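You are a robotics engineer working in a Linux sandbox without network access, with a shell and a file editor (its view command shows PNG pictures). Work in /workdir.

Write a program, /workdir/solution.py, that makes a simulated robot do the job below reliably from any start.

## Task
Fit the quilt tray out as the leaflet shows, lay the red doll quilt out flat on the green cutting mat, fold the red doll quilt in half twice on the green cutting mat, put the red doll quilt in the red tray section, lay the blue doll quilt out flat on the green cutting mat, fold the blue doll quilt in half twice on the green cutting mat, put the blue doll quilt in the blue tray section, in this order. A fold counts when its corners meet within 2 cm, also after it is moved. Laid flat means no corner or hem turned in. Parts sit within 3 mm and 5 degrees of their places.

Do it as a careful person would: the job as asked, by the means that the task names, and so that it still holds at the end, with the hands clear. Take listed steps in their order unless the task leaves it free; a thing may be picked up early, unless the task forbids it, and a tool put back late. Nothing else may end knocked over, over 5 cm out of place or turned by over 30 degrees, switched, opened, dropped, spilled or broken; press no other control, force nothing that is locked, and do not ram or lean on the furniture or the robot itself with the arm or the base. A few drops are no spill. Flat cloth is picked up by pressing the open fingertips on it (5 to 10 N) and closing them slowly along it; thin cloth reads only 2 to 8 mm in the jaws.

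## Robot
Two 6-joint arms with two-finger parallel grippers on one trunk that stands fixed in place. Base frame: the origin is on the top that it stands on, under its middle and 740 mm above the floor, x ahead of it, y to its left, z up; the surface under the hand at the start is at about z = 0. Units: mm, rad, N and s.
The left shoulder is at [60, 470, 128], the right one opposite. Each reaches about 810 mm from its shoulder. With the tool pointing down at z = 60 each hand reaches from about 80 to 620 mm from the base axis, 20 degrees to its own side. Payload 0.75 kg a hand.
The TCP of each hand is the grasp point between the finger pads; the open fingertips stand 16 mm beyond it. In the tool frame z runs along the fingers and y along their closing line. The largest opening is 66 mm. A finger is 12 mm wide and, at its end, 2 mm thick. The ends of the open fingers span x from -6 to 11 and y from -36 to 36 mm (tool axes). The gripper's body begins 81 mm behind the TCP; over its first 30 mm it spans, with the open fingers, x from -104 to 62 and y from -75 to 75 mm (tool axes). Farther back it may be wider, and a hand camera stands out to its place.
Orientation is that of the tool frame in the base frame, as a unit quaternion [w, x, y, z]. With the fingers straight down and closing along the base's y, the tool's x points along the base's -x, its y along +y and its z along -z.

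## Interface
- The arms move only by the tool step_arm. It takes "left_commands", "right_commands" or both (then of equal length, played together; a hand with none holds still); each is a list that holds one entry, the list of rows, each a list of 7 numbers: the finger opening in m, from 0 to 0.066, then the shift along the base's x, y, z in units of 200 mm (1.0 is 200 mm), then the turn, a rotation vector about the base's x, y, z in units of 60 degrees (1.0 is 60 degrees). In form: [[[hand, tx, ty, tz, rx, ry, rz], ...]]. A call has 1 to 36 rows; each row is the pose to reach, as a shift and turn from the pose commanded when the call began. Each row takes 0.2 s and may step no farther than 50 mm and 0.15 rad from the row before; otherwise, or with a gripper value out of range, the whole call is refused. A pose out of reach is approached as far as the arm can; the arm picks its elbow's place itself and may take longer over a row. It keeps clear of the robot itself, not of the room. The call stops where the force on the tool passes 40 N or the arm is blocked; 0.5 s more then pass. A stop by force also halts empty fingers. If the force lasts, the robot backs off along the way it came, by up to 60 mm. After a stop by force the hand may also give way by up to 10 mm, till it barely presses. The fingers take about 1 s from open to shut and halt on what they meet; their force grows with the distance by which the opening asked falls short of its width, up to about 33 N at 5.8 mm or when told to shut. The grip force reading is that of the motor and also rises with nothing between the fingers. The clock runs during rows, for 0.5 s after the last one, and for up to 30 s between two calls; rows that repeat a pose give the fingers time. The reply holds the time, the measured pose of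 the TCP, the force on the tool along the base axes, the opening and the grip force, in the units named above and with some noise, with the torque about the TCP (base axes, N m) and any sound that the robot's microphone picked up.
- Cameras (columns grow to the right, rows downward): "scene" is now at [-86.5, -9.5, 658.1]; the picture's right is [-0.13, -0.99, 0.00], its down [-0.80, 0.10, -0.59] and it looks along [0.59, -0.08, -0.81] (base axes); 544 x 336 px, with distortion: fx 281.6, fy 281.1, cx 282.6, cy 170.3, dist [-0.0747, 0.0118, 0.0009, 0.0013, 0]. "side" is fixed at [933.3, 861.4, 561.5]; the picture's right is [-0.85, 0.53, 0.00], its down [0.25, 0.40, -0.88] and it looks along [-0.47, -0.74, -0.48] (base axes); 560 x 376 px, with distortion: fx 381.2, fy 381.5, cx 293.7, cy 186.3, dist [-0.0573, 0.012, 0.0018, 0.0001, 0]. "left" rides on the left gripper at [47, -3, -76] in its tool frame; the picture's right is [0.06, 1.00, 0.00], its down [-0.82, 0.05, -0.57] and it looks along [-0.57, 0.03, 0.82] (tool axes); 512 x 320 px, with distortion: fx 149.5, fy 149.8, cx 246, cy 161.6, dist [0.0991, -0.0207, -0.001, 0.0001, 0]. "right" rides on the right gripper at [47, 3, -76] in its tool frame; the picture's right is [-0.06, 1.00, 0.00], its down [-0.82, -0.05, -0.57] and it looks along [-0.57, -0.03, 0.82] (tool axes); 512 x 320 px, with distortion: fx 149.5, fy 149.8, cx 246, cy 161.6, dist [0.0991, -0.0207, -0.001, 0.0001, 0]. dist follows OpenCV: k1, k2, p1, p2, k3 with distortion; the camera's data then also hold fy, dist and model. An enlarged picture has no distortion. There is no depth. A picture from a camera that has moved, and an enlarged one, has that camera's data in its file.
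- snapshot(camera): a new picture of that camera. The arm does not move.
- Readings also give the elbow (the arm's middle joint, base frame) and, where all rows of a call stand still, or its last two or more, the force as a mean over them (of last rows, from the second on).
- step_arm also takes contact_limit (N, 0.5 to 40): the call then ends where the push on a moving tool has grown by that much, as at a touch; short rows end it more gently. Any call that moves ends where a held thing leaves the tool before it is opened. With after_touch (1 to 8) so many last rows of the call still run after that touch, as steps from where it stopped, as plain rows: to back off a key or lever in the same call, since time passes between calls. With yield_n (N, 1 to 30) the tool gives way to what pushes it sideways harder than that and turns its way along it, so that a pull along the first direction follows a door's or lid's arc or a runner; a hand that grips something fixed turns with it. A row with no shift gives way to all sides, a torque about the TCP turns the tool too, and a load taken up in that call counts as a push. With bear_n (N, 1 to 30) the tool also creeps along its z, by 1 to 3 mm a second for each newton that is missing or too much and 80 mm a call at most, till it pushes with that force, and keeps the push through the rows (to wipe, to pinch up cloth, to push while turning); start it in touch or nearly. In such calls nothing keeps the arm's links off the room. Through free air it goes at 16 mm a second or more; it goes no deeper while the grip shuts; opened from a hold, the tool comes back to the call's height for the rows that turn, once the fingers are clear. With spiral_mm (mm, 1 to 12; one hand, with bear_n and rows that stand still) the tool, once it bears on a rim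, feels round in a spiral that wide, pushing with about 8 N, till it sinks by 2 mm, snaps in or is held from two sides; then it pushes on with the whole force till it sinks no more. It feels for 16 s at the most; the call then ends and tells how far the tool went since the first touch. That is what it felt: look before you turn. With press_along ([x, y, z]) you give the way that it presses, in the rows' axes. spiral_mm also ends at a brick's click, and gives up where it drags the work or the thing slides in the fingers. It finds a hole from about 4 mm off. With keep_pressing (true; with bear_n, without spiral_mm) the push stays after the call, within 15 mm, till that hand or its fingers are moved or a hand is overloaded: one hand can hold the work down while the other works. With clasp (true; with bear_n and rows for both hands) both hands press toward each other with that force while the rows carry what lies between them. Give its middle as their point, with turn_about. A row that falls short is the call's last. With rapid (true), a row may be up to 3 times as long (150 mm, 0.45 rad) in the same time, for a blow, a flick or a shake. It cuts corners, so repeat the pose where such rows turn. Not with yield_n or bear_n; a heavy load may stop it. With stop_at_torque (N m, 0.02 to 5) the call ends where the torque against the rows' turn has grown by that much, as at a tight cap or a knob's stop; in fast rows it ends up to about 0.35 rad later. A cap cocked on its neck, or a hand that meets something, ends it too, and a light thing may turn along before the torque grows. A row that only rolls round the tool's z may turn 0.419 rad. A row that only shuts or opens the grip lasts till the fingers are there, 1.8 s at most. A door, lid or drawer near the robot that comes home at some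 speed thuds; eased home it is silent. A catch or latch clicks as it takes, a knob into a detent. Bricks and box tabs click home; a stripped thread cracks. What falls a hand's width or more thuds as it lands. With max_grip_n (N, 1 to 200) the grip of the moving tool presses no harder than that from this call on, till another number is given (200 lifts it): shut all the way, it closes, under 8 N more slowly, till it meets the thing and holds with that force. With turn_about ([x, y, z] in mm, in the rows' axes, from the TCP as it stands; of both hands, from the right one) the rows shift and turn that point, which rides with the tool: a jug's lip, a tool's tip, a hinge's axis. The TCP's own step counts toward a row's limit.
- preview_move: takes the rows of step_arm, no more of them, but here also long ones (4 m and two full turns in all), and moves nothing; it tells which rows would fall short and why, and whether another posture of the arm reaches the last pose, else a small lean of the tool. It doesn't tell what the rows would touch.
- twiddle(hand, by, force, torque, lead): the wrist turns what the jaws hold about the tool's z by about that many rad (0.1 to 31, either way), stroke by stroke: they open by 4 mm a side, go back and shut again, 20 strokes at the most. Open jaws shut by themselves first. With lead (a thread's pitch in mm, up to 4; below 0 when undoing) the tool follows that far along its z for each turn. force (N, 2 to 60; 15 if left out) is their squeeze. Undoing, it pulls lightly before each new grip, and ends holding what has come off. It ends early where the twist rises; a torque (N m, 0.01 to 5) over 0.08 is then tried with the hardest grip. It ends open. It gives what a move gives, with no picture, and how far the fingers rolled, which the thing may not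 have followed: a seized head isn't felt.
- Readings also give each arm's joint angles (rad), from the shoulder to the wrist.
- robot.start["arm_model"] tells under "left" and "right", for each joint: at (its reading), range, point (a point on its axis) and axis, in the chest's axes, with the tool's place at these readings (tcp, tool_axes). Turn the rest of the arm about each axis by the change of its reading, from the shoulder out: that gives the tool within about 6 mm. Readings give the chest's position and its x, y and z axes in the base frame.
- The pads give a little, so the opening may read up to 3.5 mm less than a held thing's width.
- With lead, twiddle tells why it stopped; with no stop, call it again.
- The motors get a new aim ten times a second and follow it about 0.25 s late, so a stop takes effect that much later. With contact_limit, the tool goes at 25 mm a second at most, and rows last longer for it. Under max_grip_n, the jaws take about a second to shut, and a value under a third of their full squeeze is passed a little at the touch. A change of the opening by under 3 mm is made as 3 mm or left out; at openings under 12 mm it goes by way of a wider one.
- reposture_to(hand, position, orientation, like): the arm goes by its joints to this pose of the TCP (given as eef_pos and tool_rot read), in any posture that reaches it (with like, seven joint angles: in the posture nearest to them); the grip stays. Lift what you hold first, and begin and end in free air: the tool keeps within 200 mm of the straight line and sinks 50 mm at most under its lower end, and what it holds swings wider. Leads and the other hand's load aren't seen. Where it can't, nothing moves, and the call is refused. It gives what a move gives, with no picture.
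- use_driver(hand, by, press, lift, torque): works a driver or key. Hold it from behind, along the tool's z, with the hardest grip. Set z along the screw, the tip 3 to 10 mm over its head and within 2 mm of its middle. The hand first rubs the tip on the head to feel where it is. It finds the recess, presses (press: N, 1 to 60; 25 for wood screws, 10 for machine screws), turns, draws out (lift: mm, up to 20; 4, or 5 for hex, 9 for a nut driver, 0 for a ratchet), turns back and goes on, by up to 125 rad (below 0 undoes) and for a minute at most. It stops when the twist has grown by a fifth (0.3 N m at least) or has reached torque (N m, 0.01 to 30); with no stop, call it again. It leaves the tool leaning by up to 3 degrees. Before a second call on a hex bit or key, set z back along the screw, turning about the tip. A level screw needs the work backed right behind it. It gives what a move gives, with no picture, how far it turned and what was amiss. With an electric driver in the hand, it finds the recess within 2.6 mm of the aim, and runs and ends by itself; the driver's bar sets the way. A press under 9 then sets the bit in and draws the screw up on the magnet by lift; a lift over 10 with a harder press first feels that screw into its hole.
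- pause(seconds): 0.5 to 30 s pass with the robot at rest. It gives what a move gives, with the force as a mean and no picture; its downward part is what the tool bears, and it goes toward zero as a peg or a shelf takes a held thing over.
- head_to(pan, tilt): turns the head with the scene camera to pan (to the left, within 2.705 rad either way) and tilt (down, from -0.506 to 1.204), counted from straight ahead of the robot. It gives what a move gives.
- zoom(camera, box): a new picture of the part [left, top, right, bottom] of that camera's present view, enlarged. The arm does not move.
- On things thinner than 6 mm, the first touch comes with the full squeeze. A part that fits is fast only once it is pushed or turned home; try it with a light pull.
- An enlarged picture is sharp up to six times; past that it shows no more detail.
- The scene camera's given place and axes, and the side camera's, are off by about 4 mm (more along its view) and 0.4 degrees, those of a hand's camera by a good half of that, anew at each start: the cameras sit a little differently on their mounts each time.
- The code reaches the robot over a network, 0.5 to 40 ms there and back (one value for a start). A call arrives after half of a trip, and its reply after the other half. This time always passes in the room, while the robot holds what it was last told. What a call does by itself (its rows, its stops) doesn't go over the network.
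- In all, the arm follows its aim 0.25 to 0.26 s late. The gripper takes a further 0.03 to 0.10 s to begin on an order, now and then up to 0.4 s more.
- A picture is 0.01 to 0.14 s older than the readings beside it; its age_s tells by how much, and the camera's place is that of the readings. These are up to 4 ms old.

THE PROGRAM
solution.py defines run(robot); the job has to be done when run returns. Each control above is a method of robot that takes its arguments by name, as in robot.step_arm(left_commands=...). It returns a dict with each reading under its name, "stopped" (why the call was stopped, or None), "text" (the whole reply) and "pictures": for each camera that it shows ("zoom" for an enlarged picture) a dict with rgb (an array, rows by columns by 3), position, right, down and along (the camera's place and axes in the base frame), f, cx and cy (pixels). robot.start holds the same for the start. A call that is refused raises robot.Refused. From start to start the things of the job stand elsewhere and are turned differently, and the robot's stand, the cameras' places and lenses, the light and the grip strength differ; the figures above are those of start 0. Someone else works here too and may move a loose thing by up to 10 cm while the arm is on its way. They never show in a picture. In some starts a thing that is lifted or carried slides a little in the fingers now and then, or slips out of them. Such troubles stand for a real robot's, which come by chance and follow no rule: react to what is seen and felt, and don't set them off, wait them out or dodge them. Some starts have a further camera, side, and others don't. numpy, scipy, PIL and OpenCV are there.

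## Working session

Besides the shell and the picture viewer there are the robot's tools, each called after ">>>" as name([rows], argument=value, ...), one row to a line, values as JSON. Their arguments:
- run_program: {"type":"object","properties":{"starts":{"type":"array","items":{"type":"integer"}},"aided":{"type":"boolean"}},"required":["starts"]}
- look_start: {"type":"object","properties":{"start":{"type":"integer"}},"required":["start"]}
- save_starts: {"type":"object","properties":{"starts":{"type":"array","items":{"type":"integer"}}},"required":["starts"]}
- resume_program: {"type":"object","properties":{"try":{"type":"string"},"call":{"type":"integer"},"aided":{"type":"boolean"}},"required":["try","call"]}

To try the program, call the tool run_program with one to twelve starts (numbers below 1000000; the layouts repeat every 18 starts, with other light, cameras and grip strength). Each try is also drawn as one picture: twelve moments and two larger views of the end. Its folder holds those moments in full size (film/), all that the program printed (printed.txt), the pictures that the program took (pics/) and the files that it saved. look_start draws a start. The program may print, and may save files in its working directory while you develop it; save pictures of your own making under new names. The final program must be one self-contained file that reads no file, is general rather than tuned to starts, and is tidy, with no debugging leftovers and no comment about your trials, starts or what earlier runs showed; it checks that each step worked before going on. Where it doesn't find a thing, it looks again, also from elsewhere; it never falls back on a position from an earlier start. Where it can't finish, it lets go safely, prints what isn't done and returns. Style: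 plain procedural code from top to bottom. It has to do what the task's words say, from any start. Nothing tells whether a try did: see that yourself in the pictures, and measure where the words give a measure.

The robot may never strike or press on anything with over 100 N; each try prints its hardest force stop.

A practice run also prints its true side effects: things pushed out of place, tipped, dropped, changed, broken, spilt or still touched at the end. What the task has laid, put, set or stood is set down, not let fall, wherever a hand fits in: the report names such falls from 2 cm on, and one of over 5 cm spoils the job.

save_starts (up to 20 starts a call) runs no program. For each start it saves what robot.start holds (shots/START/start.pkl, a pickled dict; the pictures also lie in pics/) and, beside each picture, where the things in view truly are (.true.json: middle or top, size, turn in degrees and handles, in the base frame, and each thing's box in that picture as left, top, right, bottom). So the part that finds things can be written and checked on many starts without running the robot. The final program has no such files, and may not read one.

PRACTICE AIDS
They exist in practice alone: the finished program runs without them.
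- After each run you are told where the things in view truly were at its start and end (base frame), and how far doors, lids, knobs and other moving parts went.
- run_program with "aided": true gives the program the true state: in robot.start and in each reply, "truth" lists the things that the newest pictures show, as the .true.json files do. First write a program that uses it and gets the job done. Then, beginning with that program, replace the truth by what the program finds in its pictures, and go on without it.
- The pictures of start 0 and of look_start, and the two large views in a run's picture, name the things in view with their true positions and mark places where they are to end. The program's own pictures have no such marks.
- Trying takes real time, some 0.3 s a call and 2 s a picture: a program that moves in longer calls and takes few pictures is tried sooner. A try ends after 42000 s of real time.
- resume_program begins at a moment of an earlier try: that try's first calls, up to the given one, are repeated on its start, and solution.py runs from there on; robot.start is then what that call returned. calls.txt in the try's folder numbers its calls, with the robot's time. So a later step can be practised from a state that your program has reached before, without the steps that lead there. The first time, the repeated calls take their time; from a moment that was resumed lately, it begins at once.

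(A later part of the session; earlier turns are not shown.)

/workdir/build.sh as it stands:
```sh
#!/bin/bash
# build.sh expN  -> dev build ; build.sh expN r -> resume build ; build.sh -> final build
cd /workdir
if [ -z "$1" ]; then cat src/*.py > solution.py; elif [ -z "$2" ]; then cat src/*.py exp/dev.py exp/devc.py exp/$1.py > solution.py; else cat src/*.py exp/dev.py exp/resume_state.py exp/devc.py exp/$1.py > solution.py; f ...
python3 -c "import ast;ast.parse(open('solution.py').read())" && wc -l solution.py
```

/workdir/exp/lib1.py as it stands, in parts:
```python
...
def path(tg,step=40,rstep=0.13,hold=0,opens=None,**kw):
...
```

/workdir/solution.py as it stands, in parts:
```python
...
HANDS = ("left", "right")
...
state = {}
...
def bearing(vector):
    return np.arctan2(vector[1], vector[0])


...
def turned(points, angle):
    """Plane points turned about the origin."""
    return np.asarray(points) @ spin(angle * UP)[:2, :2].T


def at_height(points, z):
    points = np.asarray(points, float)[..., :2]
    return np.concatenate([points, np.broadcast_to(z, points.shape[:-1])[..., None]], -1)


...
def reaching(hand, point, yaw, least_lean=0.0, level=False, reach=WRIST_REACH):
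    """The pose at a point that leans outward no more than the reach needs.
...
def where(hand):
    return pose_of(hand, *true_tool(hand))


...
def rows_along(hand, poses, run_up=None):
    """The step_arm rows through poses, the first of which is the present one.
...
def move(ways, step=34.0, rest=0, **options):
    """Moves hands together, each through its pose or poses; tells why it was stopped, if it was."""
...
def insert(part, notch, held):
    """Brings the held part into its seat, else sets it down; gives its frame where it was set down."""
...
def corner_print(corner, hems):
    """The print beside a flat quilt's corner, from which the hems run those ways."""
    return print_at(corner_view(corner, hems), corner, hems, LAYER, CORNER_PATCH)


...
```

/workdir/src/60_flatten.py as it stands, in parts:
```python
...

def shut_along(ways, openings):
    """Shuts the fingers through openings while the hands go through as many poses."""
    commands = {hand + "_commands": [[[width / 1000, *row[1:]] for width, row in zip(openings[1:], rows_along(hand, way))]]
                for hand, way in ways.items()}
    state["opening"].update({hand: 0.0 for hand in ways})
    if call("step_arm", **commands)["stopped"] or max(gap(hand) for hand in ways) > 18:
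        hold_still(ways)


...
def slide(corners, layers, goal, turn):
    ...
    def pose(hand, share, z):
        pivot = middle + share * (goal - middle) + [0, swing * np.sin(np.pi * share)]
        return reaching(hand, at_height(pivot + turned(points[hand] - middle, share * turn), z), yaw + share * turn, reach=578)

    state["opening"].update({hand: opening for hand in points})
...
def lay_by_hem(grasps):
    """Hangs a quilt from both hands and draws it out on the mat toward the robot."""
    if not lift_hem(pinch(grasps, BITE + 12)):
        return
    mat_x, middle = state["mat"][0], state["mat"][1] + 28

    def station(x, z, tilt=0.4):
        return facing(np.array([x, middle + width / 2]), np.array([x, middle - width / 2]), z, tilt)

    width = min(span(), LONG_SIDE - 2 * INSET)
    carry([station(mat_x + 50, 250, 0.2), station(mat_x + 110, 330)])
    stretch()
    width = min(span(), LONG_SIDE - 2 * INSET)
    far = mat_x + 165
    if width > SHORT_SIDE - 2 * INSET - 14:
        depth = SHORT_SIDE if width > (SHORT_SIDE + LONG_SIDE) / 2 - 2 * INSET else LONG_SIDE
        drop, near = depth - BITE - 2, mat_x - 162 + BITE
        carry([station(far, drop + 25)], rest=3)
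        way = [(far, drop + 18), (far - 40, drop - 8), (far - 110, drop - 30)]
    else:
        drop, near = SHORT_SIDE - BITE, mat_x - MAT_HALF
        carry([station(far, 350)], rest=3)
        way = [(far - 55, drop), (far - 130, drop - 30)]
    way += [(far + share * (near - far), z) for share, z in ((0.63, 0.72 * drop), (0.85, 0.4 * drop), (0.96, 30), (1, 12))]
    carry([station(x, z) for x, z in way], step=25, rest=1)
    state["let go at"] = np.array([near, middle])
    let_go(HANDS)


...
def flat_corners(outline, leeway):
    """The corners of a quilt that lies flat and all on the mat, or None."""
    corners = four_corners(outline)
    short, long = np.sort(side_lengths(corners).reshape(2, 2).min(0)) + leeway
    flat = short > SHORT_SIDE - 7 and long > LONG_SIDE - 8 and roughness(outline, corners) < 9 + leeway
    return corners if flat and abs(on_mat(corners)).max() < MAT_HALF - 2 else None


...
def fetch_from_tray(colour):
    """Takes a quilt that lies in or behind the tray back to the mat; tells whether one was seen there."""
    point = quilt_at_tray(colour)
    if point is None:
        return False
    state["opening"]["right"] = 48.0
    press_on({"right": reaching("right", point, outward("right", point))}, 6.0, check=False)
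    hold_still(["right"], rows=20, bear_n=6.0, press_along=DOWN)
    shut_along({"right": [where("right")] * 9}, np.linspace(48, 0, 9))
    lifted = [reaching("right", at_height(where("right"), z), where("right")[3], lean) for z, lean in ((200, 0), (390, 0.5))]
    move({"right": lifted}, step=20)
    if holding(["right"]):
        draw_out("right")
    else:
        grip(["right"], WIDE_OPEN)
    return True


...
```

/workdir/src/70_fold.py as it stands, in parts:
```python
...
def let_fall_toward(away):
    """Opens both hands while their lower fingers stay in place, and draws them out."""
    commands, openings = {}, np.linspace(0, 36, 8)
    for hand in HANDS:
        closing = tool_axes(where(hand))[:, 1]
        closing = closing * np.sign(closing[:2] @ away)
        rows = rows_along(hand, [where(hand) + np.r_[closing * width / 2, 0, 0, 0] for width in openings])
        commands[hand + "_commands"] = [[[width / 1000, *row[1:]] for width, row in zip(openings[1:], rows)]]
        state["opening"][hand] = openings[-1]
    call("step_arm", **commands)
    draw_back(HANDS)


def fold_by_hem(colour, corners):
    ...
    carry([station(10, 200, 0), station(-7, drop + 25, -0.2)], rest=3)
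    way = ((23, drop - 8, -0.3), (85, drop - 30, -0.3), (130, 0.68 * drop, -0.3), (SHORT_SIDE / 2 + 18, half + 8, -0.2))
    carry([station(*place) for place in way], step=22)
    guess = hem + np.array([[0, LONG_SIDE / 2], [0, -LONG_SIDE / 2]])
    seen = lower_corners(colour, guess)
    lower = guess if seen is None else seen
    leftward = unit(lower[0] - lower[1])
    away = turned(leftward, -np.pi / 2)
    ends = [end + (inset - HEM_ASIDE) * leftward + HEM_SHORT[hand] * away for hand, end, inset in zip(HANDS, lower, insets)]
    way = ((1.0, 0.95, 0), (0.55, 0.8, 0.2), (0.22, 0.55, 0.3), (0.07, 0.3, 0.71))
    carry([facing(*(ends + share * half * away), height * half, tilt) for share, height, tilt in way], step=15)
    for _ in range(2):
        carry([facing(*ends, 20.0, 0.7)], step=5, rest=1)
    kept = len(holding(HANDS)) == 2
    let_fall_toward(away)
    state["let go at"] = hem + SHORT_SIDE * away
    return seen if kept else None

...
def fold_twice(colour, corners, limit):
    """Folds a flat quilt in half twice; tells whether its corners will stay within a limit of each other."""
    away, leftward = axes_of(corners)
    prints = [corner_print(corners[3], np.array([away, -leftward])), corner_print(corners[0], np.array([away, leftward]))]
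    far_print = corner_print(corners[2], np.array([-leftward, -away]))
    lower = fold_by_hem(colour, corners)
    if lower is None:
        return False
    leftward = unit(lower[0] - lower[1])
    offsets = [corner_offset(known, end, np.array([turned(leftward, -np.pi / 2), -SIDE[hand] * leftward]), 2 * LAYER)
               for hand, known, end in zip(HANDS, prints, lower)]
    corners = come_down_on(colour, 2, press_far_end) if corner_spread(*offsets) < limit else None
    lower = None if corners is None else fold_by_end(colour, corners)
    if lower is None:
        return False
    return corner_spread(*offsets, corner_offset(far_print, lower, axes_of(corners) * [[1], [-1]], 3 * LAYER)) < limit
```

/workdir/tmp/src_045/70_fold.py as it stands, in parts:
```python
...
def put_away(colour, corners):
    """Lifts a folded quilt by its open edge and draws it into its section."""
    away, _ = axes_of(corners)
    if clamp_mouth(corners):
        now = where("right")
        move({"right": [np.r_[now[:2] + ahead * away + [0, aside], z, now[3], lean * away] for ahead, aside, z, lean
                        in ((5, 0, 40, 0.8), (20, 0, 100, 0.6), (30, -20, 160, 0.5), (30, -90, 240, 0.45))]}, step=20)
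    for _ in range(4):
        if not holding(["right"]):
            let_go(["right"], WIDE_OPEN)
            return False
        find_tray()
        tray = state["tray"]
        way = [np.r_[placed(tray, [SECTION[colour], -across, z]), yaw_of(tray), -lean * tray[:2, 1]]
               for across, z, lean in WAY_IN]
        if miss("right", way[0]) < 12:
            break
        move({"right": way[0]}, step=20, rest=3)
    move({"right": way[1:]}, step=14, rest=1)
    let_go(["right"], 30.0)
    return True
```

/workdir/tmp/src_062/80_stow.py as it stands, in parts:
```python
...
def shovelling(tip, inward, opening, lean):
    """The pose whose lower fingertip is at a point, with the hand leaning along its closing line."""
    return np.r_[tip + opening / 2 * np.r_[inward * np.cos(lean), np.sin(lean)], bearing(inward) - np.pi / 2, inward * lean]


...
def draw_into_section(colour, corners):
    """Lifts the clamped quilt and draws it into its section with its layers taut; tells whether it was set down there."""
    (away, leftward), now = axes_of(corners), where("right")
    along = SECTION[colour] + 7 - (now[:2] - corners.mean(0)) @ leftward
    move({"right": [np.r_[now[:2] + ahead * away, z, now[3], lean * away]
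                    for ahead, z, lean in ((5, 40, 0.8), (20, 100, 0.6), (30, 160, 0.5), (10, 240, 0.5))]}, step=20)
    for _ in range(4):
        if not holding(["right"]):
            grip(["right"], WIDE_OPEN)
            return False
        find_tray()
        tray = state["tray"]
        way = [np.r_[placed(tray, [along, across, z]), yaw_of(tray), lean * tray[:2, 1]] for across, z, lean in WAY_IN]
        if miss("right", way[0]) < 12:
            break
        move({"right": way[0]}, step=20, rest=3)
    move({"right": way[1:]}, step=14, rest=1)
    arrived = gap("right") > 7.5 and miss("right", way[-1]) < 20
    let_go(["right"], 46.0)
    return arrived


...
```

```bash
cd /workdir && python3 - <<'E'
def sub(p,a,b):
    s=open(p).read(); assert s.count(a)==1,(p,a); open(p,'w').write(s.replace(a,b))
p='src/60_flatten.py'
sub(p,'''    commands = {hand + "_commands": [[[width / 1000, *row[1:]] for width, row in zip(openings[1:], rows_along(hand, way))]]
                for hand, way in ways.items()}
    state["opening"].update({hand: 0.0 for hand in ways})
''','''    commands = {hand + "_commands": [rows_with(openings, hand, way)] for hand, way in ways.items()}
    state["opening"].update({hand: 0.0 for hand in ways})
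''')
sub(p,'''def shut_along(ways, openings):''','''def rows_with(openings, hand, poses):
    """The rows through poses, with an opening of its own for each."""
    return [[width / 1000, *row[1:]] for width, row in zip(openings[1:], rows_along(hand, poses))]


def shut_along(ways, openings):''')
sub(p,'''        return reaching(hand, at_height(pivot + turned(points[hand] - middle, share * turn), z), yaw + share * turn, reach=578)
''','''        point = at_height(pivot + turned(points[hand] - middle, share * turn), z)
        return reaching(hand, point, yaw + share * turn, reach=578)
''')
sub(p,'''    way += [(far + share * (near - far), z) for share, z in ((0.63, 0.72 * drop), (0.85, 0.4 * drop), (0.96, 30), (1, 12))]
''','''    way += [(far + share * (near - far), z)
            for share, z in ((0.63, 0.72 * drop), (0.85, 0.4 * drop), (0.96, 30), (1, 12))]
''')
sub(p,'''    lifted = [reaching("right", at_height(where("right"), z), where("right")[3], lean) for z, lean in ((200, 0), (390, 0.5))]
    move({"right": lifted}, step=20)
''','''    now = where("right")
    move({"right": [reaching("right", at_height(now, z), now[3], lean) for z, lean in ((200, 0), (390, 0.5))]}, step=20)
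''')
p='src/70_fold.py'
sub(p,'''        rows = rows_along(hand, [where(hand) + np.r_[closing * width / 2, 0, 0, 0] for width in openings])
        commands[hand + "_commands"] = [[[width / 1000, *row[1:]] for width, row in zip(openings[1:], rows)]]
''','''        poses = [where(hand) + np.r_[closing * width / 2, 0, 0, 0] for width in openings]
        commands[hand + "_commands"] = [rows_with(openings, hand, poses)]
''')
sub(p,'''HEM_SHORT[hand] * away for hand, end, inset in zip(HANDS, lower, insets)]''','''HEM_SHORT[hand] * away
            for hand, end, inset in zip(HANDS, lower, insets)]''')
sub(p,'''    prints = [corner_print(corners[3], np.array([away, -leftward])), corner_print(corners[0], np.array([away, leftward]))]
''','''    prints = [corner_print(corners[3], np.array([away, -leftward])),
              corner_print(corners[0], np.array([away, leftward]))]
''')
p='src/80_stow.py'
sub(p,'''    return np.r_[tip + opening / 2 * np.r_[inward * np.cos(lean), np.sin(lean)], bearing(inward) - np.pi / 2, inward * lean]
''','''    middle = tip + opening / 2 * np.r_[inward * np.cos(lean), np.sin(lean)]
    return np.r_[middle, bearing(inward) - np.pi / 2, inward * lean]
''')
sub(p,'''Lifts the clamped quilt and draws it into its section with its layers taut; tells whether it was set down there.''','''Lifts the clamped quilt and draws it, taut, into its section; tells whether it was set down there.''')
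E
./build.sh; awk 'length>120{print FNR": "length": "$0}' solution.py; cp -r src tmp/src_069; cp solution.py tmp/final_069.py; grep -n '#' solution.py | cut -c1-130 | grep -v -- '-----'
```

```text
2006 solution.py
29:# Tones against the mat's, and their spread.
576:# A thing's frame is a 4 x 4 matrix with its origin under its middle and its first axis along it.
797:# width: between the fingers; tips: the fingertips' height on the part; lip: the height of the edges that enter first;
798:# entry: how high over its seat it is lined up; rim: how high it rests if it misses; tilt: its tilt as it enters;
799:# short: how far beside its seat it waits while the hand's camera looks at that.
1692:# The fingers stop so far short of the lower hem, since the cloth that they hold unrolls when they let go.
1694:# The upper layer ends up inside the second fold and creeps out at both ends, so it is laid to the right.
1696:# How far the upper left, upper right and topmost corner creep till the quilt lies in the tray.
1698:# The way over of the strip's end: share of the way, and height as a share of it.
1700:# Where on the mat a quilt of two and of four layers is worked on, and the bearing of its far end there.
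1877:# The way in over the tray's left wall: distance from the tray's middle line, height and lean.
```

>>> run_program(starts=[89,90,91,92,93,94,95,96,97,98,99,100])

```text
start 89: the program ran to its end; ended at 2699 s after 1385 calls; force stops 0; side effects: none; picture: runs/069_start89/film.png
truly, at the start (base frame, mm): oak quilt tray middle [385.0, -410.0, 25.0], turned -90.0 degrees; tray divider middle [290.0, -229.0, 36.0], turned 0.0 degrees; cedar block middle [420.0, -229.0, 24.0], turned 0.0 degrees; lavender block middle [480.0, -229.0, 24.0], turned 0.0 degrees; cedar block middle [540.0, -229.0, 24.0], turned 0.0 degrees; red doll quilt middle [298.0, 218.0, 20.0], its own corners [[296.0, 214.0, 3.0], [377.0, 276.0, 10.0], [418.0, 149.0, 22.0], [221.0, 128.0, 3.0]], 35% lying open; green cutting mat top [380.0, -50.0, 0.0], turned -90.0 degrees; red tray section top [281.0, -410.0, 6.0], turned -90.0 degrees; blue doll quilt middle [548.0, 211.0, 22.0], its own corners [[460.0, 215.0, 3.0], [576.0, 277.0, 3.0], [668.0, 195.0, 9.0], [546.0, 214.0, 74.0]], 28% lying open; blue tray section top [489.0, -410.0, 6.0], turned -90.0 degrees; fittings holder middle [375.0, -229.0, 10.0], turned -90.0 degrees
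truly, at the end (base frame, mm): oak quilt tray middle [383.0, -417.0, 25.0], turned -89.0 degrees; tray divider middle [383.0, -417.0, 34.0], turned 91.0 degrees; cedar block middle [383.0, -358.0, 54.0], turned 1.0 degrees; lavender block middle [383.0, -418.0, 54.0], turned 2.0 degrees; cedar block middle [385.0, -477.0, 54.0], turned 1.0 degrees; red doll quilt middle [281.0, -427.0, 18.0], its own corners [[219.0, -495.0, 9.0], [215.0, -485.0, 27.0], [217.0, -502.0, 24.0], [212.0, -501.0, 13.0]], 26% lying open; green cutting mat top [380.0, -50.0, 0.0], turned -90.0 degrees; red tray section top [279.0, -418.0, 6.0], turned -89.0 degrees; blue doll quilt middle [487.0, -425.0, 19.0], its own corners [[430.0, -498.0, 14.0], [425.0, -499.0, 27.0], [420.0, -485.0, 33.0], [422.0, -495.0, 9.0]], 27% lying open; blue tray section top [487.0, -415.0, 6.0], turned -89.0 degrees; fittings holder middle [373.0, -233.0, 10.0], turned -91.0 degrees
The tray is fitted out, and both quilts lie folded in their sections.

start 90: the program ran to its end; ended at 1008 s after 557 calls; force stops 0; side effects: none; picture: runs/069_start90/film.png
truly, at the start (base frame, mm): oak quilt tray middle [379.0, -368.0, 25.0], turned -87.0 degrees; tray divider middle [290.0, -195.0, 36.0], turned 0.0 degrees; cedar block middle [420.0, -195.0, 24.0], turned 0.0 degrees; lavender block middle [480.0, -195.0, 24.0], turned 0.0 degrees; cedar block middle [540.0, -195.0, 24.0], turned 0.0 degrees; red doll quilt middle [298.0, 268.0, 20.0], its own corners [[296.0, 264.0, 3.0], [377.0, 326.0, 10.0], [418.0, 199.0, 22.0], [221.0, 178.0, 3.0]], 35% lying open; green cutting mat top [380.0, 0.0, 0.0], turned -90.0 degrees; red tray section top [275.0, -373.0, 6.0], turned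 -87.0 degrees; blue doll quilt middle [548.0, 261.0, 22.0], its own corners [[460.0, 265.0, 3.0], [576.0, 327.0, 3.0], [668.0, 245.0, 9.0], [546.0, 264.0, 74.0]], 28% lying open; blue tray section top [483.0, -362.0, 6.0], turned -87.0 degrees; fittings holder middle [375.0, -195.0, 10.0], turned -90.0 degrees
truly, at the end (base frame, mm): oak quilt tray middle [379.0, -374.0, 25.0], turned -87.0 degrees; tray divider middle [379.0, -375.0, 34.0], turned 93.0 degrees; cedar block middle [375.0, -316.0, 54.0], turned 3.0 degrees; lavender block middle [380.0, -376.0, 54.0], turned 3.0 degrees; cedar block middle [383.0, -435.0, 54.0], turned 3.0 degrees; red doll quilt middle [276.0, -391.0, 18.0], its own corners [[220.0, -474.0, 12.0], [217.0, -472.0, 21.0], [221.0, -463.0, 28.0], [217.0, -459.0, 9.0]], 26% lying open; green cutting mat top [380.0, 0.0, 0.0], turned -90.0 degrees; red tray section top [275.0, -380.0, 6.0], turned -87.0 degrees; blue doll quilt middle [478.0, -378.0, 18.0], its own corners [[416.0, -446.0, 30.0], [415.0, -442.0, 9.0], [419.0, -456.0, 18.0], [419.0, -455.0, 24.0]], 26% lying open; blue tray section top [482.0, -368.0, 6.0], turned -87.0 degrees; fittings holder middle [375.0, -196.0, 10.0], turned -90.0 degrees
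The tray is fitted out, and both quilts lie folded in their sections.

start 91: the program ran to its end; ended at 1834 s after 962 calls; force stops 0; side effects: none; picture: runs/069_start91/film.png
truly, at the start (base frame, mm): oak quilt tray middle [375.0, -366.0, 25.0], turned -91.0 degrees; tray divider middle [290.0, -195.0, 36.0], turned 0.0 degrees; cedar block middle [420.0, -195.0, 24.0], turned 0.0 degrees; lavender block middle [480.0, -195.0, 24.0], turned 0.0 degrees; cedar block middle [540.0, -195.0, 24.0], turned 0.0 degrees; red doll quilt middle [298.0, 268.0, 20.0], its own corners [[296.0, 264.0, 3.0], [377.0, 326.0, 10.0], [418.0, 199.0, 22.0], [221.0, 178.0, 3.0]], 35% lying open; green cutting mat top [380.0, 0.0, 0.0], turned -90.0 degrees; red tray section top [271.0, -365.0, 6.0], turned -91.0 degrees; blue doll quilt middle [548.0, 261.0, 22.0], its own corners [[460.0, 265.0, 3.0], [576.0, 327.0, 3.0], [668.0, 245.0, 9.0], [546.0, 264.0, 74.0]], 28% lying open; blue tray section top [479.0, -368.0, 6.0], turned -91.0 degrees; fittings holder middle [375.0, -195.0, 10.0], turned -90.0 degrees; quilt tray leaflet middle [682.0, -31.0, 133.0], turned -90.0 degrees
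truly, at the end (base frame, mm): oak quilt tray middle [373.0, -373.0, 25.0], turned -90.0 degrees; tray divider middle [373.0, -374.0, 34.0], turned 90.0 degrees; cedar block middle [373.0, -313.0, 54.0], turned 0.0 degrees; lavender block middle [373.0, -374.0, 54.0], turned 0.0 degrees; cedar block middle [373.0, -434.0, 54.0], turned 1.0 degrees; red doll quilt middle [273.0, -384.0, 18.0], its own corners [[212.0, -465.0, 22.0], [213.0, -463.0, 12.0], [216.0, -451.0, 9.0], [216.0, -455.0, 30.0]], 27% lying open; green cutting mat top [380.0, 0.0, 0.0], turned -90.0 degrees; red tray section top [269.0, -374.0, 6.0], turned -90.0 degrees; blue doll quilt middle [473.0, -382.0, 19.0], its own corners [[409.0, -457.0, 20.0], [413.0, -461.0, 12.0], [415.0, -448.0, 9.0], [409.0, -448.0, 27.0]], 26% lying open; blue tray section top [477.0, -373.0, 6.0], turned -90.0 degrees; fittings holder middle [375.0, -196.0, 10.0], turned -90.0 degrees
The tray is fitted out, and both quilts lie folded in their sections.

start 92: the program ran to its end; ended at 2389 s after 1242 calls; force stops 0; side effects: none; picture: runs/069_start92/film.png
truly, at the start (base frame, mm): oak quilt tray middle [382.0, -418.0, 25.0], turned -91.0 degrees; tray divider middle [291.0, -233.0, 36.0], turned 0.0 degrees; cedar block middle [421.0, -234.0, 24.0], turned 0.0 degrees; lavender block middle [481.0, -234.0, 24.0], turned 0.0 degrees; cedar block middle [541.0, -234.0, 24.0], turned 0.0 degrees; red doll quilt middle [298.0, 218.0, 20.0], its own corners [[296.0, 214.0, 3.0], [377.0, 276.0, 10.0], [418.0, 149.0, 22.0], [221.0, 128.0, 3.0]], 35% lying open; green cutting mat top [380.0, -50.0, 0.0], turned -90.0 degrees; red tray section top [278.0, -416.0, 6.0], turned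 -91.0 degrees; blue doll quilt middle [548.0, 211.0, 22.0], its own corners [[460.0, 215.0, 3.0], [576.0, 277.0, 3.0], [668.0, 195.0, 9.0], [546.0, 214.0, 74.0]], 28% lying open; blue tray section top [486.0, -420.0, 6.0], turned -91.0 degrees; fittings holder middle [376.0, -233.0, 10.0], turned -90.0 degrees
truly, at the end (base frame, mm): oak quilt tray middle [381.0, -424.0, 25.0], turned -90.0 degrees; tray divider middle [381.0, -425.0, 34.0], turned 90.0 degrees; cedar block middle [382.0, -365.0, 54.0], turned 0.0 degrees; lavender block middle [381.0, -425.0, 54.0], turned 0.0 degrees; cedar block middle [381.0, -485.0, 54.0], turned 0.0 degrees; red doll quilt middle [279.0, -429.0, 18.0], its own corners [[212.0, -504.0, 12.0], [216.0, -503.0, 18.0], [216.0, -498.0, 30.0], [211.0, -489.0, 9.0]], 27% lying open; green cutting mat top [380.0, -50.0, 0.0], turned -90.0 degrees; red tray section top [277.0, -424.0, 6.0], turned -90.0 degrees; blue doll quilt middle [483.0, -433.0, 18.0], its own corners [[415.0, -494.0, 9.0], [415.0, -493.0, 31.0], [418.0, -506.0, 25.0], [418.0, -506.0, 14.0]], 27% lying open; blue tray section top [485.0, -425.0, 6.0], turned -90.0 degrees; fittings holder middle [374.0, -234.0, 10.0], turned -90.0 degrees
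The tray is fitted out, and both quilts lie folded in their sections.

start 93: the program ran to its end; ended at 1548 s after 797 calls; force stops 0; side effects: none; picture: runs/069_start93/film.png
truly, at the start (base frame, mm): oak quilt tray middle [373.0, -419.0, 25.0], turned -90.0 degrees; tray divider middle [298.0, -246.0, 36.0], turned 3.0 degrees; cedar block middle [428.0, -239.0, 24.0], turned 3.0 degrees; lavender block middle [487.0, -235.0, 24.0], turned 3.0 degrees; cedar block middle [547.0, -232.0, 24.0], turned 3.0 degrees; red doll quilt middle [298.0, 218.0, 20.0], its own corners [[296.0, 214.0, 3.0], [377.0, 276.0, 10.0], [418.0, 149.0, 22.0], [221.0, 128.0, 3.0]], 35% lying open; green cutting mat top [380.0, -50.0, 0.0], turned -90.0 degrees; red tray section top [269.0, -418.0, 6.0], turned -90.0 degrees; blue doll quilt middle [548.0, 211.0, 22.0], its own corners [[460.0, 215.0, 3.0], [576.0, 277.0, 3.0], [668.0, 195.0, 9.0], [546.0, 214.0, 74.0]], 28% lying open; blue tray section top [477.0, -419.0, 6.0], turned -90.0 degrees; fittings holder middle [383.0, -241.0, 10.0], turned -87.0 degrees
truly, at the end (base frame, mm): oak quilt tray middle [372.0, -431.0, 25.0], turned -89.0 degrees; tray divider middle [372.0, -432.0, 34.0], turned 91.0 degrees; cedar block middle [372.0, -372.0, 54.0], turned 0.0 degrees; lavender block middle [372.0, -433.0, 54.0], turned 0.0 degrees; cedar block middle [372.0, -493.0, 54.0], turned 0.0 degrees; red doll quilt middle [273.0, -437.0, 20.0], its own corners [[211.0, -503.0, 9.0], [210.0, -499.0, 30.0], [210.0, -512.0, 20.0], [210.0, -510.0, 14.0]], 25% lying open; green cutting mat top [380.0, -50.0, 0.0], turned -90.0 degrees; red tray section top [268.0, -432.0, 6.0], turned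 -89.0 degrees; blue doll quilt middle [476.0, -441.0, 18.0], its own corners [[411.0, -507.0, 30.0], [414.0, -505.0, 9.0], [416.0, -521.0, 13.0], [408.0, -512.0, 21.0]], 27% lying open; blue tray section top [476.0, -430.0, 6.0], turned -89.0 degrees; fittings holder middle [383.0, -242.0, 10.0], turned -86.0 degrees
The tray is fitted out, and both quilts lie folded in their sections.

start 94: the program ran to its end; ended at 2391 s after 1178 calls; force stops 0; side effects: none; picture: runs/069_start94/film.png
truly, at the start (base frame, mm): oak quilt tray middle [379.0, -410.0, 25.0], turned -90.0 degrees; tray divider middle [305.0, -236.0, 36.0], turned 0.0 degrees; cedar block middle [435.0, -236.0, 24.0], turned 0.0 degrees; lavender block middle [495.0, -236.0, 24.0], turned 0.0 degrees; cedar block middle [555.0, -236.0, 24.0], turned 0.0 degrees; red doll quilt middle [298.0, 218.0, 20.0], its own corners [[296.0, 214.0, 3.0], [377.0, 276.0, 10.0], [418.0, 149.0, 22.0], [221.0, 128.0, 3.0]], 35% lying open; green cutting mat top [380.0, -50.0, 0.0], turned -90.0 degrees; red tray section top [275.0, -409.0, 6.0], turned -90.0 degrees; blue doll quilt middle [548.0, 211.0, 22.0], its own corners [[460.0, 215.0, 3.0], [576.0, 277.0, 3.0], [668.0, 195.0, 9.0], [546.0, 214.0, 74.0]], 28% lying open; blue tray section top [483.0, -410.0, 6.0], turned -90.0 degrees; fittings holder middle [390.0, -236.0, 10.0], turned -90.0 degrees
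truly, at the end (base frame, mm): oak quilt tray middle [379.0, -420.0, 25.0], turned -88.0 degrees; tray divider middle [379.0, -421.0, 34.0], turned 92.0 degrees; cedar block middle [376.0, -360.0, 54.0], turned 2.0 degrees; lavender block middle [379.0, -420.0, 54.0], turned 2.0 degrees; cedar block middle [381.0, -480.0, 54.0], turned 2.0 degrees; red doll quilt middle [275.0, -433.0, 18.0], its own corners [[213.0, -509.0, 16.0], [213.0, -509.0, 25.0], [219.0, -505.0, 29.0], [215.0, -498.0, 9.0]], 26% lying open; green cutting mat top [380.0, -50.0, 0.0], turned -90.0 degrees; red tray section top [275.0, -424.0, 6.0], turned -88.0 degrees; blue doll quilt middle [288.0, 107.0, 11.0], its own corners [[285.0, 15.0, 36.0], [449.0, 2.0, 3.0], [304.0, 126.0, 3.0], [137.0, 234.0, 25.0]], 50% lying open; blue tray section top [483.0, -416.0, 6.0], turned -88.0 degrees; fittings holder middle [236.0, -99.0, 10.0], turned -37.0 degrees
Stopped: the blue quilt could not be laid flat. Not done: fold and put away the blue quilt.

start 95: the program ran to its end; ended at 1527 s after 795 calls; force stops 0; side effects: none; picture: runs/069_start95/film.png
truly, at the start (base frame, mm): oak quilt tray middle [375.0, -349.0, 25.0], turned -91.0 degrees; tray divider middle [290.0, -195.0, 36.0], turned 0.0 degrees; cedar block middle [420.0, -195.0, 24.0], turned 0.0 degrees; lavender block middle [480.0, -195.0, 24.0], turned 0.0 degrees; cedar block middle [540.0, -195.0, 24.0], turned 0.0 degrees; red doll quilt middle [298.0, 268.0, 20.0], its own corners [[296.0, 264.0, 3.0], [377.0, 326.0, 10.0], [418.0, 199.0, 22.0], [221.0, 178.0, 3.0]], 35% lying open; green cutting mat top [380.0, 0.0, 0.0], turned -90.0 degrees; red tray section top [271.0, -347.0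, 6.0], turned -91.0 degrees; blue doll quilt middle [548.0, 261.0, 22.0], its own corners [[460.0, 265.0, 3.0], [576.0, 327.0, 3.0], [668.0, 245.0, 9.0], [546.0, 264.0, 74.0]], 28% lying open; blue tray section top [479.0, -351.0, 6.0], turned -91.0 degrees; fittings holder middle [375.0, -195.0, 10.0], turned -90.0 degrees
truly, at the end (base frame, mm): oak quilt tray middle [372.0, -355.0, 25.0], turned -90.0 degrees; tray divider middle [373.0, -356.0, 34.0], turned 90.0 degrees; cedar block middle [373.0, -296.0, 54.0], turned 0.0 degrees; lavender block middle [373.0, -356.0, 54.0], turned 0.0 degrees; cedar block middle [373.0, -416.0, 54.0], turned 0.0 degrees; red doll quilt middle [272.0, -366.0, 18.0], its own corners [[208.0, -434.0, 9.0], [206.0, -428.0, 30.0], [208.0, -441.0, 20.0], [215.0, -444.0, 15.0]], 26% lying open; green cutting mat top [380.0, 0.0, 0.0], turned -90.0 degrees; red tray section top [268.0, -356.0, 6.0], turned -90.0 degrees; blue doll quilt middle [472.0, -371.0, 19.0], its own corners [[409.0, -449.0, 12.0], [409.0, -444.0, 26.0], [407.0, -438.0, 34.0], [408.0, -435.0, 9.0]], 26% lying open; blue tray section top [476.0, -355.0, 6.0], turned -90.0 degrees; fittings holder middle [375.0, -198.0, 10.0], turned -90.0 degrees
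The tray is fitted out, and both quilts lie folded in their sections.

start 96: the program ran to its end; ended at 1450 s after 764 calls; force stops 0; side effects: none; picture: runs/069_start96/film.png
truly, at the start (base frame, mm): oak quilt tray middle [380.0, -412.0, 25.0], turned -90.0 degrees; tray divider middle [291.0, -224.0, 36.0], turned -1.0 degrees; cedar block middle [421.0, -225.0, 24.0], turned -1.0 degrees; lavender block middle [481.0, -226.0, 24.0], turned -1.0 degrees; cedar block middle [541.0, -227.0, 24.0], turned -1.0 degrees; red doll quilt middle [298.0, 218.0, 20.0], its own corners [[296.0, 214.0, 3.0], [377.0, 276.0, 10.0], [418.0, 149.0, 22.0], [221.0, 128.0, 3.0]], 35% lying open; green cutting mat top [380.0, -50.0, 0.0], turned -90.0 degrees; red tray section top [276.0, -412.0, 6.0], turned -90.0 degrees; blue doll quilt middle [548.0, 211.0, 22.0], its own corners [[460.0, 215.0, 3.0], [576.0, 277.0, 3.0], [668.0, 195.0, 9.0], [546.0, 214.0, 74.0]], 28% lying open; blue tray section top [484.0, -412.0, 6.0], turned -90.0 degrees; fittings holder middle [376.0, -225.0, 10.0], turned -91.0 degrees
truly, at the end (base frame, mm): oak quilt tray middle [379.0, -416.0, 25.0], turned -90.0 degrees; tray divider middle [379.0, -417.0, 34.0], turned 90.0 degrees; cedar block middle [380.0, -356.0, 54.0], turned 0.0 degrees; lavender block middle [380.0, -417.0, 54.0], turned 0.0 degrees; cedar block middle [380.0, -477.0, 54.0], turned 0.0 degrees; red doll quilt middle [280.0, -422.0, 19.0], its own corners [[216.0, -497.0, 13.0], [218.0, -494.0, 20.0], [215.0, -483.0, 29.0], [217.0, -487.0, 9.0]], 25% lying open; green cutting mat top [380.0, -50.0, 0.0], turned -90.0 degrees; red tray section top [275.0, -417.0, 6.0], turned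 -90.0 degrees; blue doll quilt middle [483.0, -422.0, 18.0], its own corners [[419.0, -486.0, 29.0], [420.0, -488.0, 9.0], [419.0, -499.0, 16.0], [417.0, -497.0, 24.0]], 27% lying open; blue tray section top [483.0, -415.0, 6.0], turned -90.0 degrees; fittings holder middle [376.0, -219.0, 10.0], turned -91.0 degrees
The tray is fitted out, and both quilts lie folded in their sections.

start 97: the program ran to its end; ended at 738 s after 412 calls; force stops 0; side effects: none; picture: runs/069_start97/film.png
truly, at the start (base frame, mm): oak quilt tray middle [385.0, -360.0, 25.0], turned -90.0 degrees; tray divider middle [295.0, -192.0, 36.0], turned -1.0 degrees; cedar block middle [425.0, -194.0, 24.0], turned -1.0 degrees; lavender block middle [485.0, -195.0, 24.0], turned -1.0 degrees; cedar block middle [545.0, -196.0, 24.0], turned -1.0 degrees; red doll quilt middle [298.0, 268.0, 20.0], its own corners [[296.0, 264.0, 3.0], [377.0, 326.0, 10.0], [418.0, 199.0, 22.0], [221.0, 178.0, 3.0]], 35% lying open; green cutting mat top [380.0, 0.0, 0.0], turned -90.0 degrees; red tray section top [281.0, -360.0, 6.0], turned -90.0 degrees; blue doll quilt middle [548.0, 261.0, 22.0], its own corners [[460.0, 265.0, 3.0], [576.0, 327.0, 3.0], [668.0, 245.0, 9.0], [546.0, 264.0, 74.0]], 28% lying open; blue tray section top [489.0, -360.0, 6.0], turned -90.0 degrees; fittings holder middle [380.0, -194.0, 10.0], turned -91.0 degrees
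truly, at the end (base frame, mm): oak quilt tray middle [382.0, -368.0, 25.0], turned -90.0 degrees; tray divider middle [382.0, -369.0, 34.0], turned 90.0 degrees; cedar block middle [383.0, -308.0, 54.0], turned 0.0 degrees; lavender block middle [382.0, -369.0, 54.0], turned 0.0 degrees; cedar block middle [382.0, -429.0, 54.0], turned 0.0 degrees; red doll quilt middle [279.0, -374.0, 18.0], its own corners [[210.0, -442.0, 31.0], [213.0, -432.0, 9.0], [218.0, -448.0, 14.0], [212.0, -448.0, 23.0]], 26% lying open; green cutting mat top [380.0, 0.0, 0.0], turned -90.0 degrees; red tray section top [278.0, -367.0, 6.0], turned -90.0 degrees; blue doll quilt middle [485.0, -379.0, 18.0], its own corners [[416.0, -450.0, 21.0], [421.0, -455.0, 17.0], [420.0, -440.0, 10.0], [422.0, -443.0, 27.0]], 26% lying open; blue tray section top [486.0, -368.0, 6.0], turned -90.0 degrees; fittings holder middle [379.0, -197.0, 10.0], turned -90.0 degrees
The tray is fitted out, and both quilts lie folded in their sections.

start 98: the program ran to its end; ended at 1579 s after 832 calls; force stops 0; side effects: none; picture: runs/069_start98/film.png
truly, at the start (base frame, mm): oak quilt tray middle [379.0, -353.0, 25.0], turned -92.0 degrees; tray divider middle [302.0, -194.0, 36.0], turned 0.0 degrees; cedar block middle [432.0, -195.0, 24.0], turned 0.0 degrees; lavender block middle [492.0, -195.0, 24.0], turned 0.0 degrees; cedar block middle [552.0, -195.0, 24.0], turned 0.0 degrees; red doll quilt middle [298.0, 268.0, 20.0], its own corners [[296.0, 264.0, 3.0], [377.0, 326.0, 10.0], [418.0, 199.0, 22.0], [221.0, 178.0, 3.0]], 35% lying open; green cutting mat top [380.0, 0.0, 0.0], turned -90.0 degrees; red tray section top [275.0, -350.0, 6.0], turned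 -92.0 degrees; blue doll quilt middle [548.0, 261.0, 22.0], its own corners [[460.0, 265.0, 3.0], [576.0, 327.0, 3.0], [668.0, 245.0, 9.0], [546.0, 264.0, 74.0]], 28% lying open; blue tray section top [483.0, -356.0, 6.0], turned -92.0 degrees; fittings holder middle [387.0, -195.0, 10.0], turned -90.0 degrees
truly, at the end (base frame, mm): oak quilt tray middle [373.0, -365.0, 25.0], turned -89.0 degrees; tray divider middle [374.0, -366.0, 34.0], turned 91.0 degrees; cedar block middle [373.0, -306.0, 54.0], turned 1.0 degrees; lavender block middle [374.0, -367.0, 54.0], turned 2.0 degrees; cedar block middle [376.0, -426.0, 54.0], turned 1.0 degrees; red doll quilt middle [272.0, -378.0, 21.0], its own corners [[214.0, -447.0, 9.0], [213.0, -446.0, 26.0], [212.0, -454.0, 20.0], [214.0, -457.0, 15.0]], 25% lying open; green cutting mat top [380.0, 0.0, 0.0], turned -90.0 degrees; red tray section top [269.0, -367.0, 6.0], turned -89.0 degrees; blue doll quilt middle [476.0, -379.0, 18.0], its own corners [[411.0, -454.0, 21.0], [412.0, -456.0, 16.0], [416.0, -446.0, 9.0], [411.0, -441.0, 30.0]], 27% lying open; blue tray section top [477.0, -363.0, 6.0], turned -89.0 degrees; fittings holder middle [387.0, -196.0, 10.0], turned -90.0 degrees
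The tray is fitted out, and both quilts lie folded in their sections.

start 99: the program ran to its end; ended at 1223 s after 640 calls; force stops 0; side effects: none; picture: runs/069_start99/film.png
truly, at the start (base frame, mm): oak quilt tray middle [380.0, -418.0, 25.0], turned -92.0 degrees; tray divider middle [306.0, -229.0, 36.0], turned -2.0 degrees; cedar block middle [436.0, -234.0, 24.0], turned -2.0 degrees; lavender block middle [496.0, -236.0, 24.0], turned -2.0 degrees; cedar block middle [556.0, -238.0, 24.0], turned -2.0 degrees; red doll quilt middle [298.0, 218.0, 20.0], its own corners [[296.0, 214.0, 3.0], [377.0, 276.0, 10.0], [418.0, 149.0, 22.0], [221.0, 128.0, 3.0]], 35% lying open; green cutting mat top [380.0, -50.0, 0.0], turned -90.0 degrees; red tray section top [276.0, -414.0, 6.0], turned -92.0 degrees; blue doll quilt middle [548.0, 211.0, 22.0], its own corners [[460.0, 215.0, 3.0], [576.0, 277.0, 3.0], [668.0, 195.0, 9.0], [546.0, 214.0, 74.0]], 28% lying open; blue tray section top [484.0, -422.0, 6.0], turned -92.0 degrees; fittings holder middle [391.0, -232.0, 10.0], turned -92.0 degrees
truly, at the end (base frame, mm): oak quilt tray middle [377.0, -424.0, 25.0], turned -91.0 degrees; tray divider middle [377.0, -424.0, 34.0], turned 89.0 degrees; cedar block middle [379.0, -364.0, 54.0], turned -1.0 degrees; lavender block middle [377.0, -424.0, 54.0], turned -1.0 degrees; cedar block middle [376.0, -484.0, 54.0], turned -1.0 degrees; red doll quilt middle [273.0, -430.0, 20.0], its own corners [[212.0, -502.0, 20.0], [212.0, -507.0, 12.0], [206.0, -492.0, 9.0], [206.0, -499.0, 28.0]], 26% lying open; green cutting mat top [380.0, -50.0, 0.0], turned -90.0 degrees; red tray section top [273.0, -421.0, 6.0],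 turned -91.0 degrees; blue doll quilt middle [480.0, -431.0, 20.0], its own corners [[412.0, -493.0, 29.0], [410.0, -492.0, 9.0], [414.0, -504.0, 16.0], [416.0, -502.0, 24.0]], 27% lying open; blue tray section top [481.0, -426.0, 6.0], turned -91.0 degrees; fittings holder middle [389.0, -233.0, 10.0], turned -91.0 degrees
The tray is fitted out, and both quilts lie folded in their sections.

start 100: the program ran to its end; ended at 2095 s after 1100 calls; force stops 0; side effects: none; picture: runs/069_start100/film.png
truly, at the start (base frame, mm): oak quilt tray middle [378.0, -350.0, 25.0], turned -91.0 degrees; tray divider middle [290.0, -195.0, 36.0], turned 0.0 degrees; cedar block middle [420.0, -195.0, 24.0], turned 0.0 degrees; lavender block middle [480.0, -195.0, 24.0], turned 0.0 degrees; cedar block middle [540.0, -195.0, 24.0], turned 0.0 degrees; red doll quilt middle [298.0, 268.0, 20.0], its own corners [[296.0, 264.0, 3.0], [377.0, 326.0, 10.0], [418.0, 199.0, 22.0], [221.0, 178.0, 3.0]], 35% lying open; green cutting mat top [380.0, 0.0, 0.0], turned -90.0 degrees; red tray section top [274.0, -348.0, 6.0], turned -91.0 degrees; blue doll quilt middle [548.0, 261.0, 22.0], its own corners [[460.0, 265.0, 3.0], [576.0, 327.0, 3.0], [668.0, 245.0, 9.0], [546.0, 264.0, 74.0]], 28% lying open; blue tray section top [482.0, -352.0, 6.0], turned -91.0 degrees; fittings holder middle [375.0, -195.0, 10.0], turned -90.0 degrees; quilt tray leaflet middle [690.0, -50.0, 133.0], turned -90.0 degrees
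truly, at the end (base frame, mm): oak quilt tray middle [375.0, -357.0, 25.0], turned -90.0 degrees; tray divider middle [376.0, -358.0, 34.0], turned 90.0 degrees; cedar block middle [377.0, -299.0, 54.0], turned 0.0 degrees; lavender block middle [376.0, -359.0, 54.0], turned 0.0 degrees; cedar block middle [376.0, -419.0, 54.0], turned 0.0 degrees; red doll quilt middle [272.0, -365.0, 18.0], its own corners [[212.0, -433.0, 9.0], [208.0, -425.0, 26.0], [207.0, -440.0, 19.0], [206.0, -440.0, 13.0]], 27% lying open; green cutting mat top [380.0, 0.0, 0.0], turned -90.0 degrees; red tray section top [271.0, -357.0, 6.0], turned -90.0 degrees; blue doll quilt middle [478.0, -368.0, 18.0], its own corners [[415.0, -437.0, 27.0], [413.0, -422.0, 9.0], [415.0, -446.0, 12.0], [412.0, -441.0, 22.0]], 26% lying open; blue tray section top [479.0, -358.0, 6.0], turned -90.0 degrees; fittings holder middle [375.0, -196.0, 10.0], turned -90.0 degrees
The tray is fitted out, and both quilts lie folded in their sections.
```

```bash
cd /workdir && cat >> tmp/truth.py <<'E'
U={}
U[89]=([[219,-495,9],[215,-485,27],[217,-502,24],[212,-501,13]],[[430,-498,14],[425,-499,27],[420,-485,33],[422,-495,9]])
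U[90]=([[220,-474,12],[217,-472,21],[221,-463,28],[217,-459,9]],[[416,-446,30],[415,-442,9],[419,-456,18],[419,-455,24]])
U[91]=([[212,-465,22],[213,-463,12],[216,-451,9],[216,-455,30]],[[409,-457,20],[413,-461,12],[415,-448,9],[409,-448,27]])
U[92]=([[212,-504,12],[216,-503,18],[216,-498,30],[211,-489,9]],[[415,-494,9],[415,-493,31],[418,-506,25],[418,-506,14]])
U[93]=([[211,-503,9],[210,-499,30],[210,-512,20],[210,-510,14]],[[411,-507,30],[414,-505,9],[416,-521,13],[408,-512,21]])
U[94]=([[213,-509,16],[213,-509,25],[219,-505,29],[215,-498,9]],)
U[95]=([[208,-434,9],[206,-428,30],[208,-441,20],[215,-444,15]],[[409,-449,12],[409,-444,26],[407,-438,34],[408,-435,9]])
U[96]=([[216,-497,13],[218,-494,20],[215,-483,29],[217,-487,9]],[[419,-486,29],[420,-488,9],[419,-499,16],[417,-497,24]])
U[97]=([[210,-442,31],[213,-432,9],[218,-448,14],[212,-448,23]],[[416,-450,21],[421,-455,17],[420,-440,10],[422,-443,27]])
U[98]=([[214,-447,9],[213,-446,26],[212,-454,20],[214,-457,15]],[[411,-454,21],[412,-456,16],[416,-446,9],[411,-441,30]])
U[99]=([[212,-502,20],[212,-507,12],[206,-492,9],[206,-499,28]],[[412,-493,29],[410,-492,9],[414,-504,16],[416,-502,24]])
U[100]=([[212,-433,9],[208,-425,26],[207,-440,19],[206,-440,13]],[[415,-437,27],[413,-422,9],[415,-446,12],[412,-441,22]])
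E
python3 - <<'E'
import sys; sys.path.insert(0,'tmp')
from truth import U
import numpy as np
from scipy.spatial.distance import pdist
for k,v in U.items(): print(k,[round(pdist(np.array(c)[:,:2]).max(),1) for c in v])
E
cmp solution.py tmp/final_069.py && echo same; ls runs/069_start94; ls runs/069_start94/pics | wc -l
```

```text
89 [np.float64(17.1), np.float64(16.4)]
90 [np.float64(15.3), np.float64(14.6)]
91 [np.float64(14.6), np.float64(13.6)]
92 [np.float64(15.0), np.float64(13.3)]
93 [np.float64(13.0), np.float64(16.1)]
94 [np.float64(11.2)]
95 [np.float64(18.4), np.float64(14.0)]
96 [np.float64(14.0), np.float64(13.0)]
97 [np.float64(16.8), np.float64(15.0)]
98 [np.float64(11.0), np.float64(15.0)]
99 [np.float64(16.2), np.float64(12.6)]
100 [np.float64(15.1), np.float64(24.1)]
same
calls.txt
film
film.png
pics
printed.txt
solution.py
518
```

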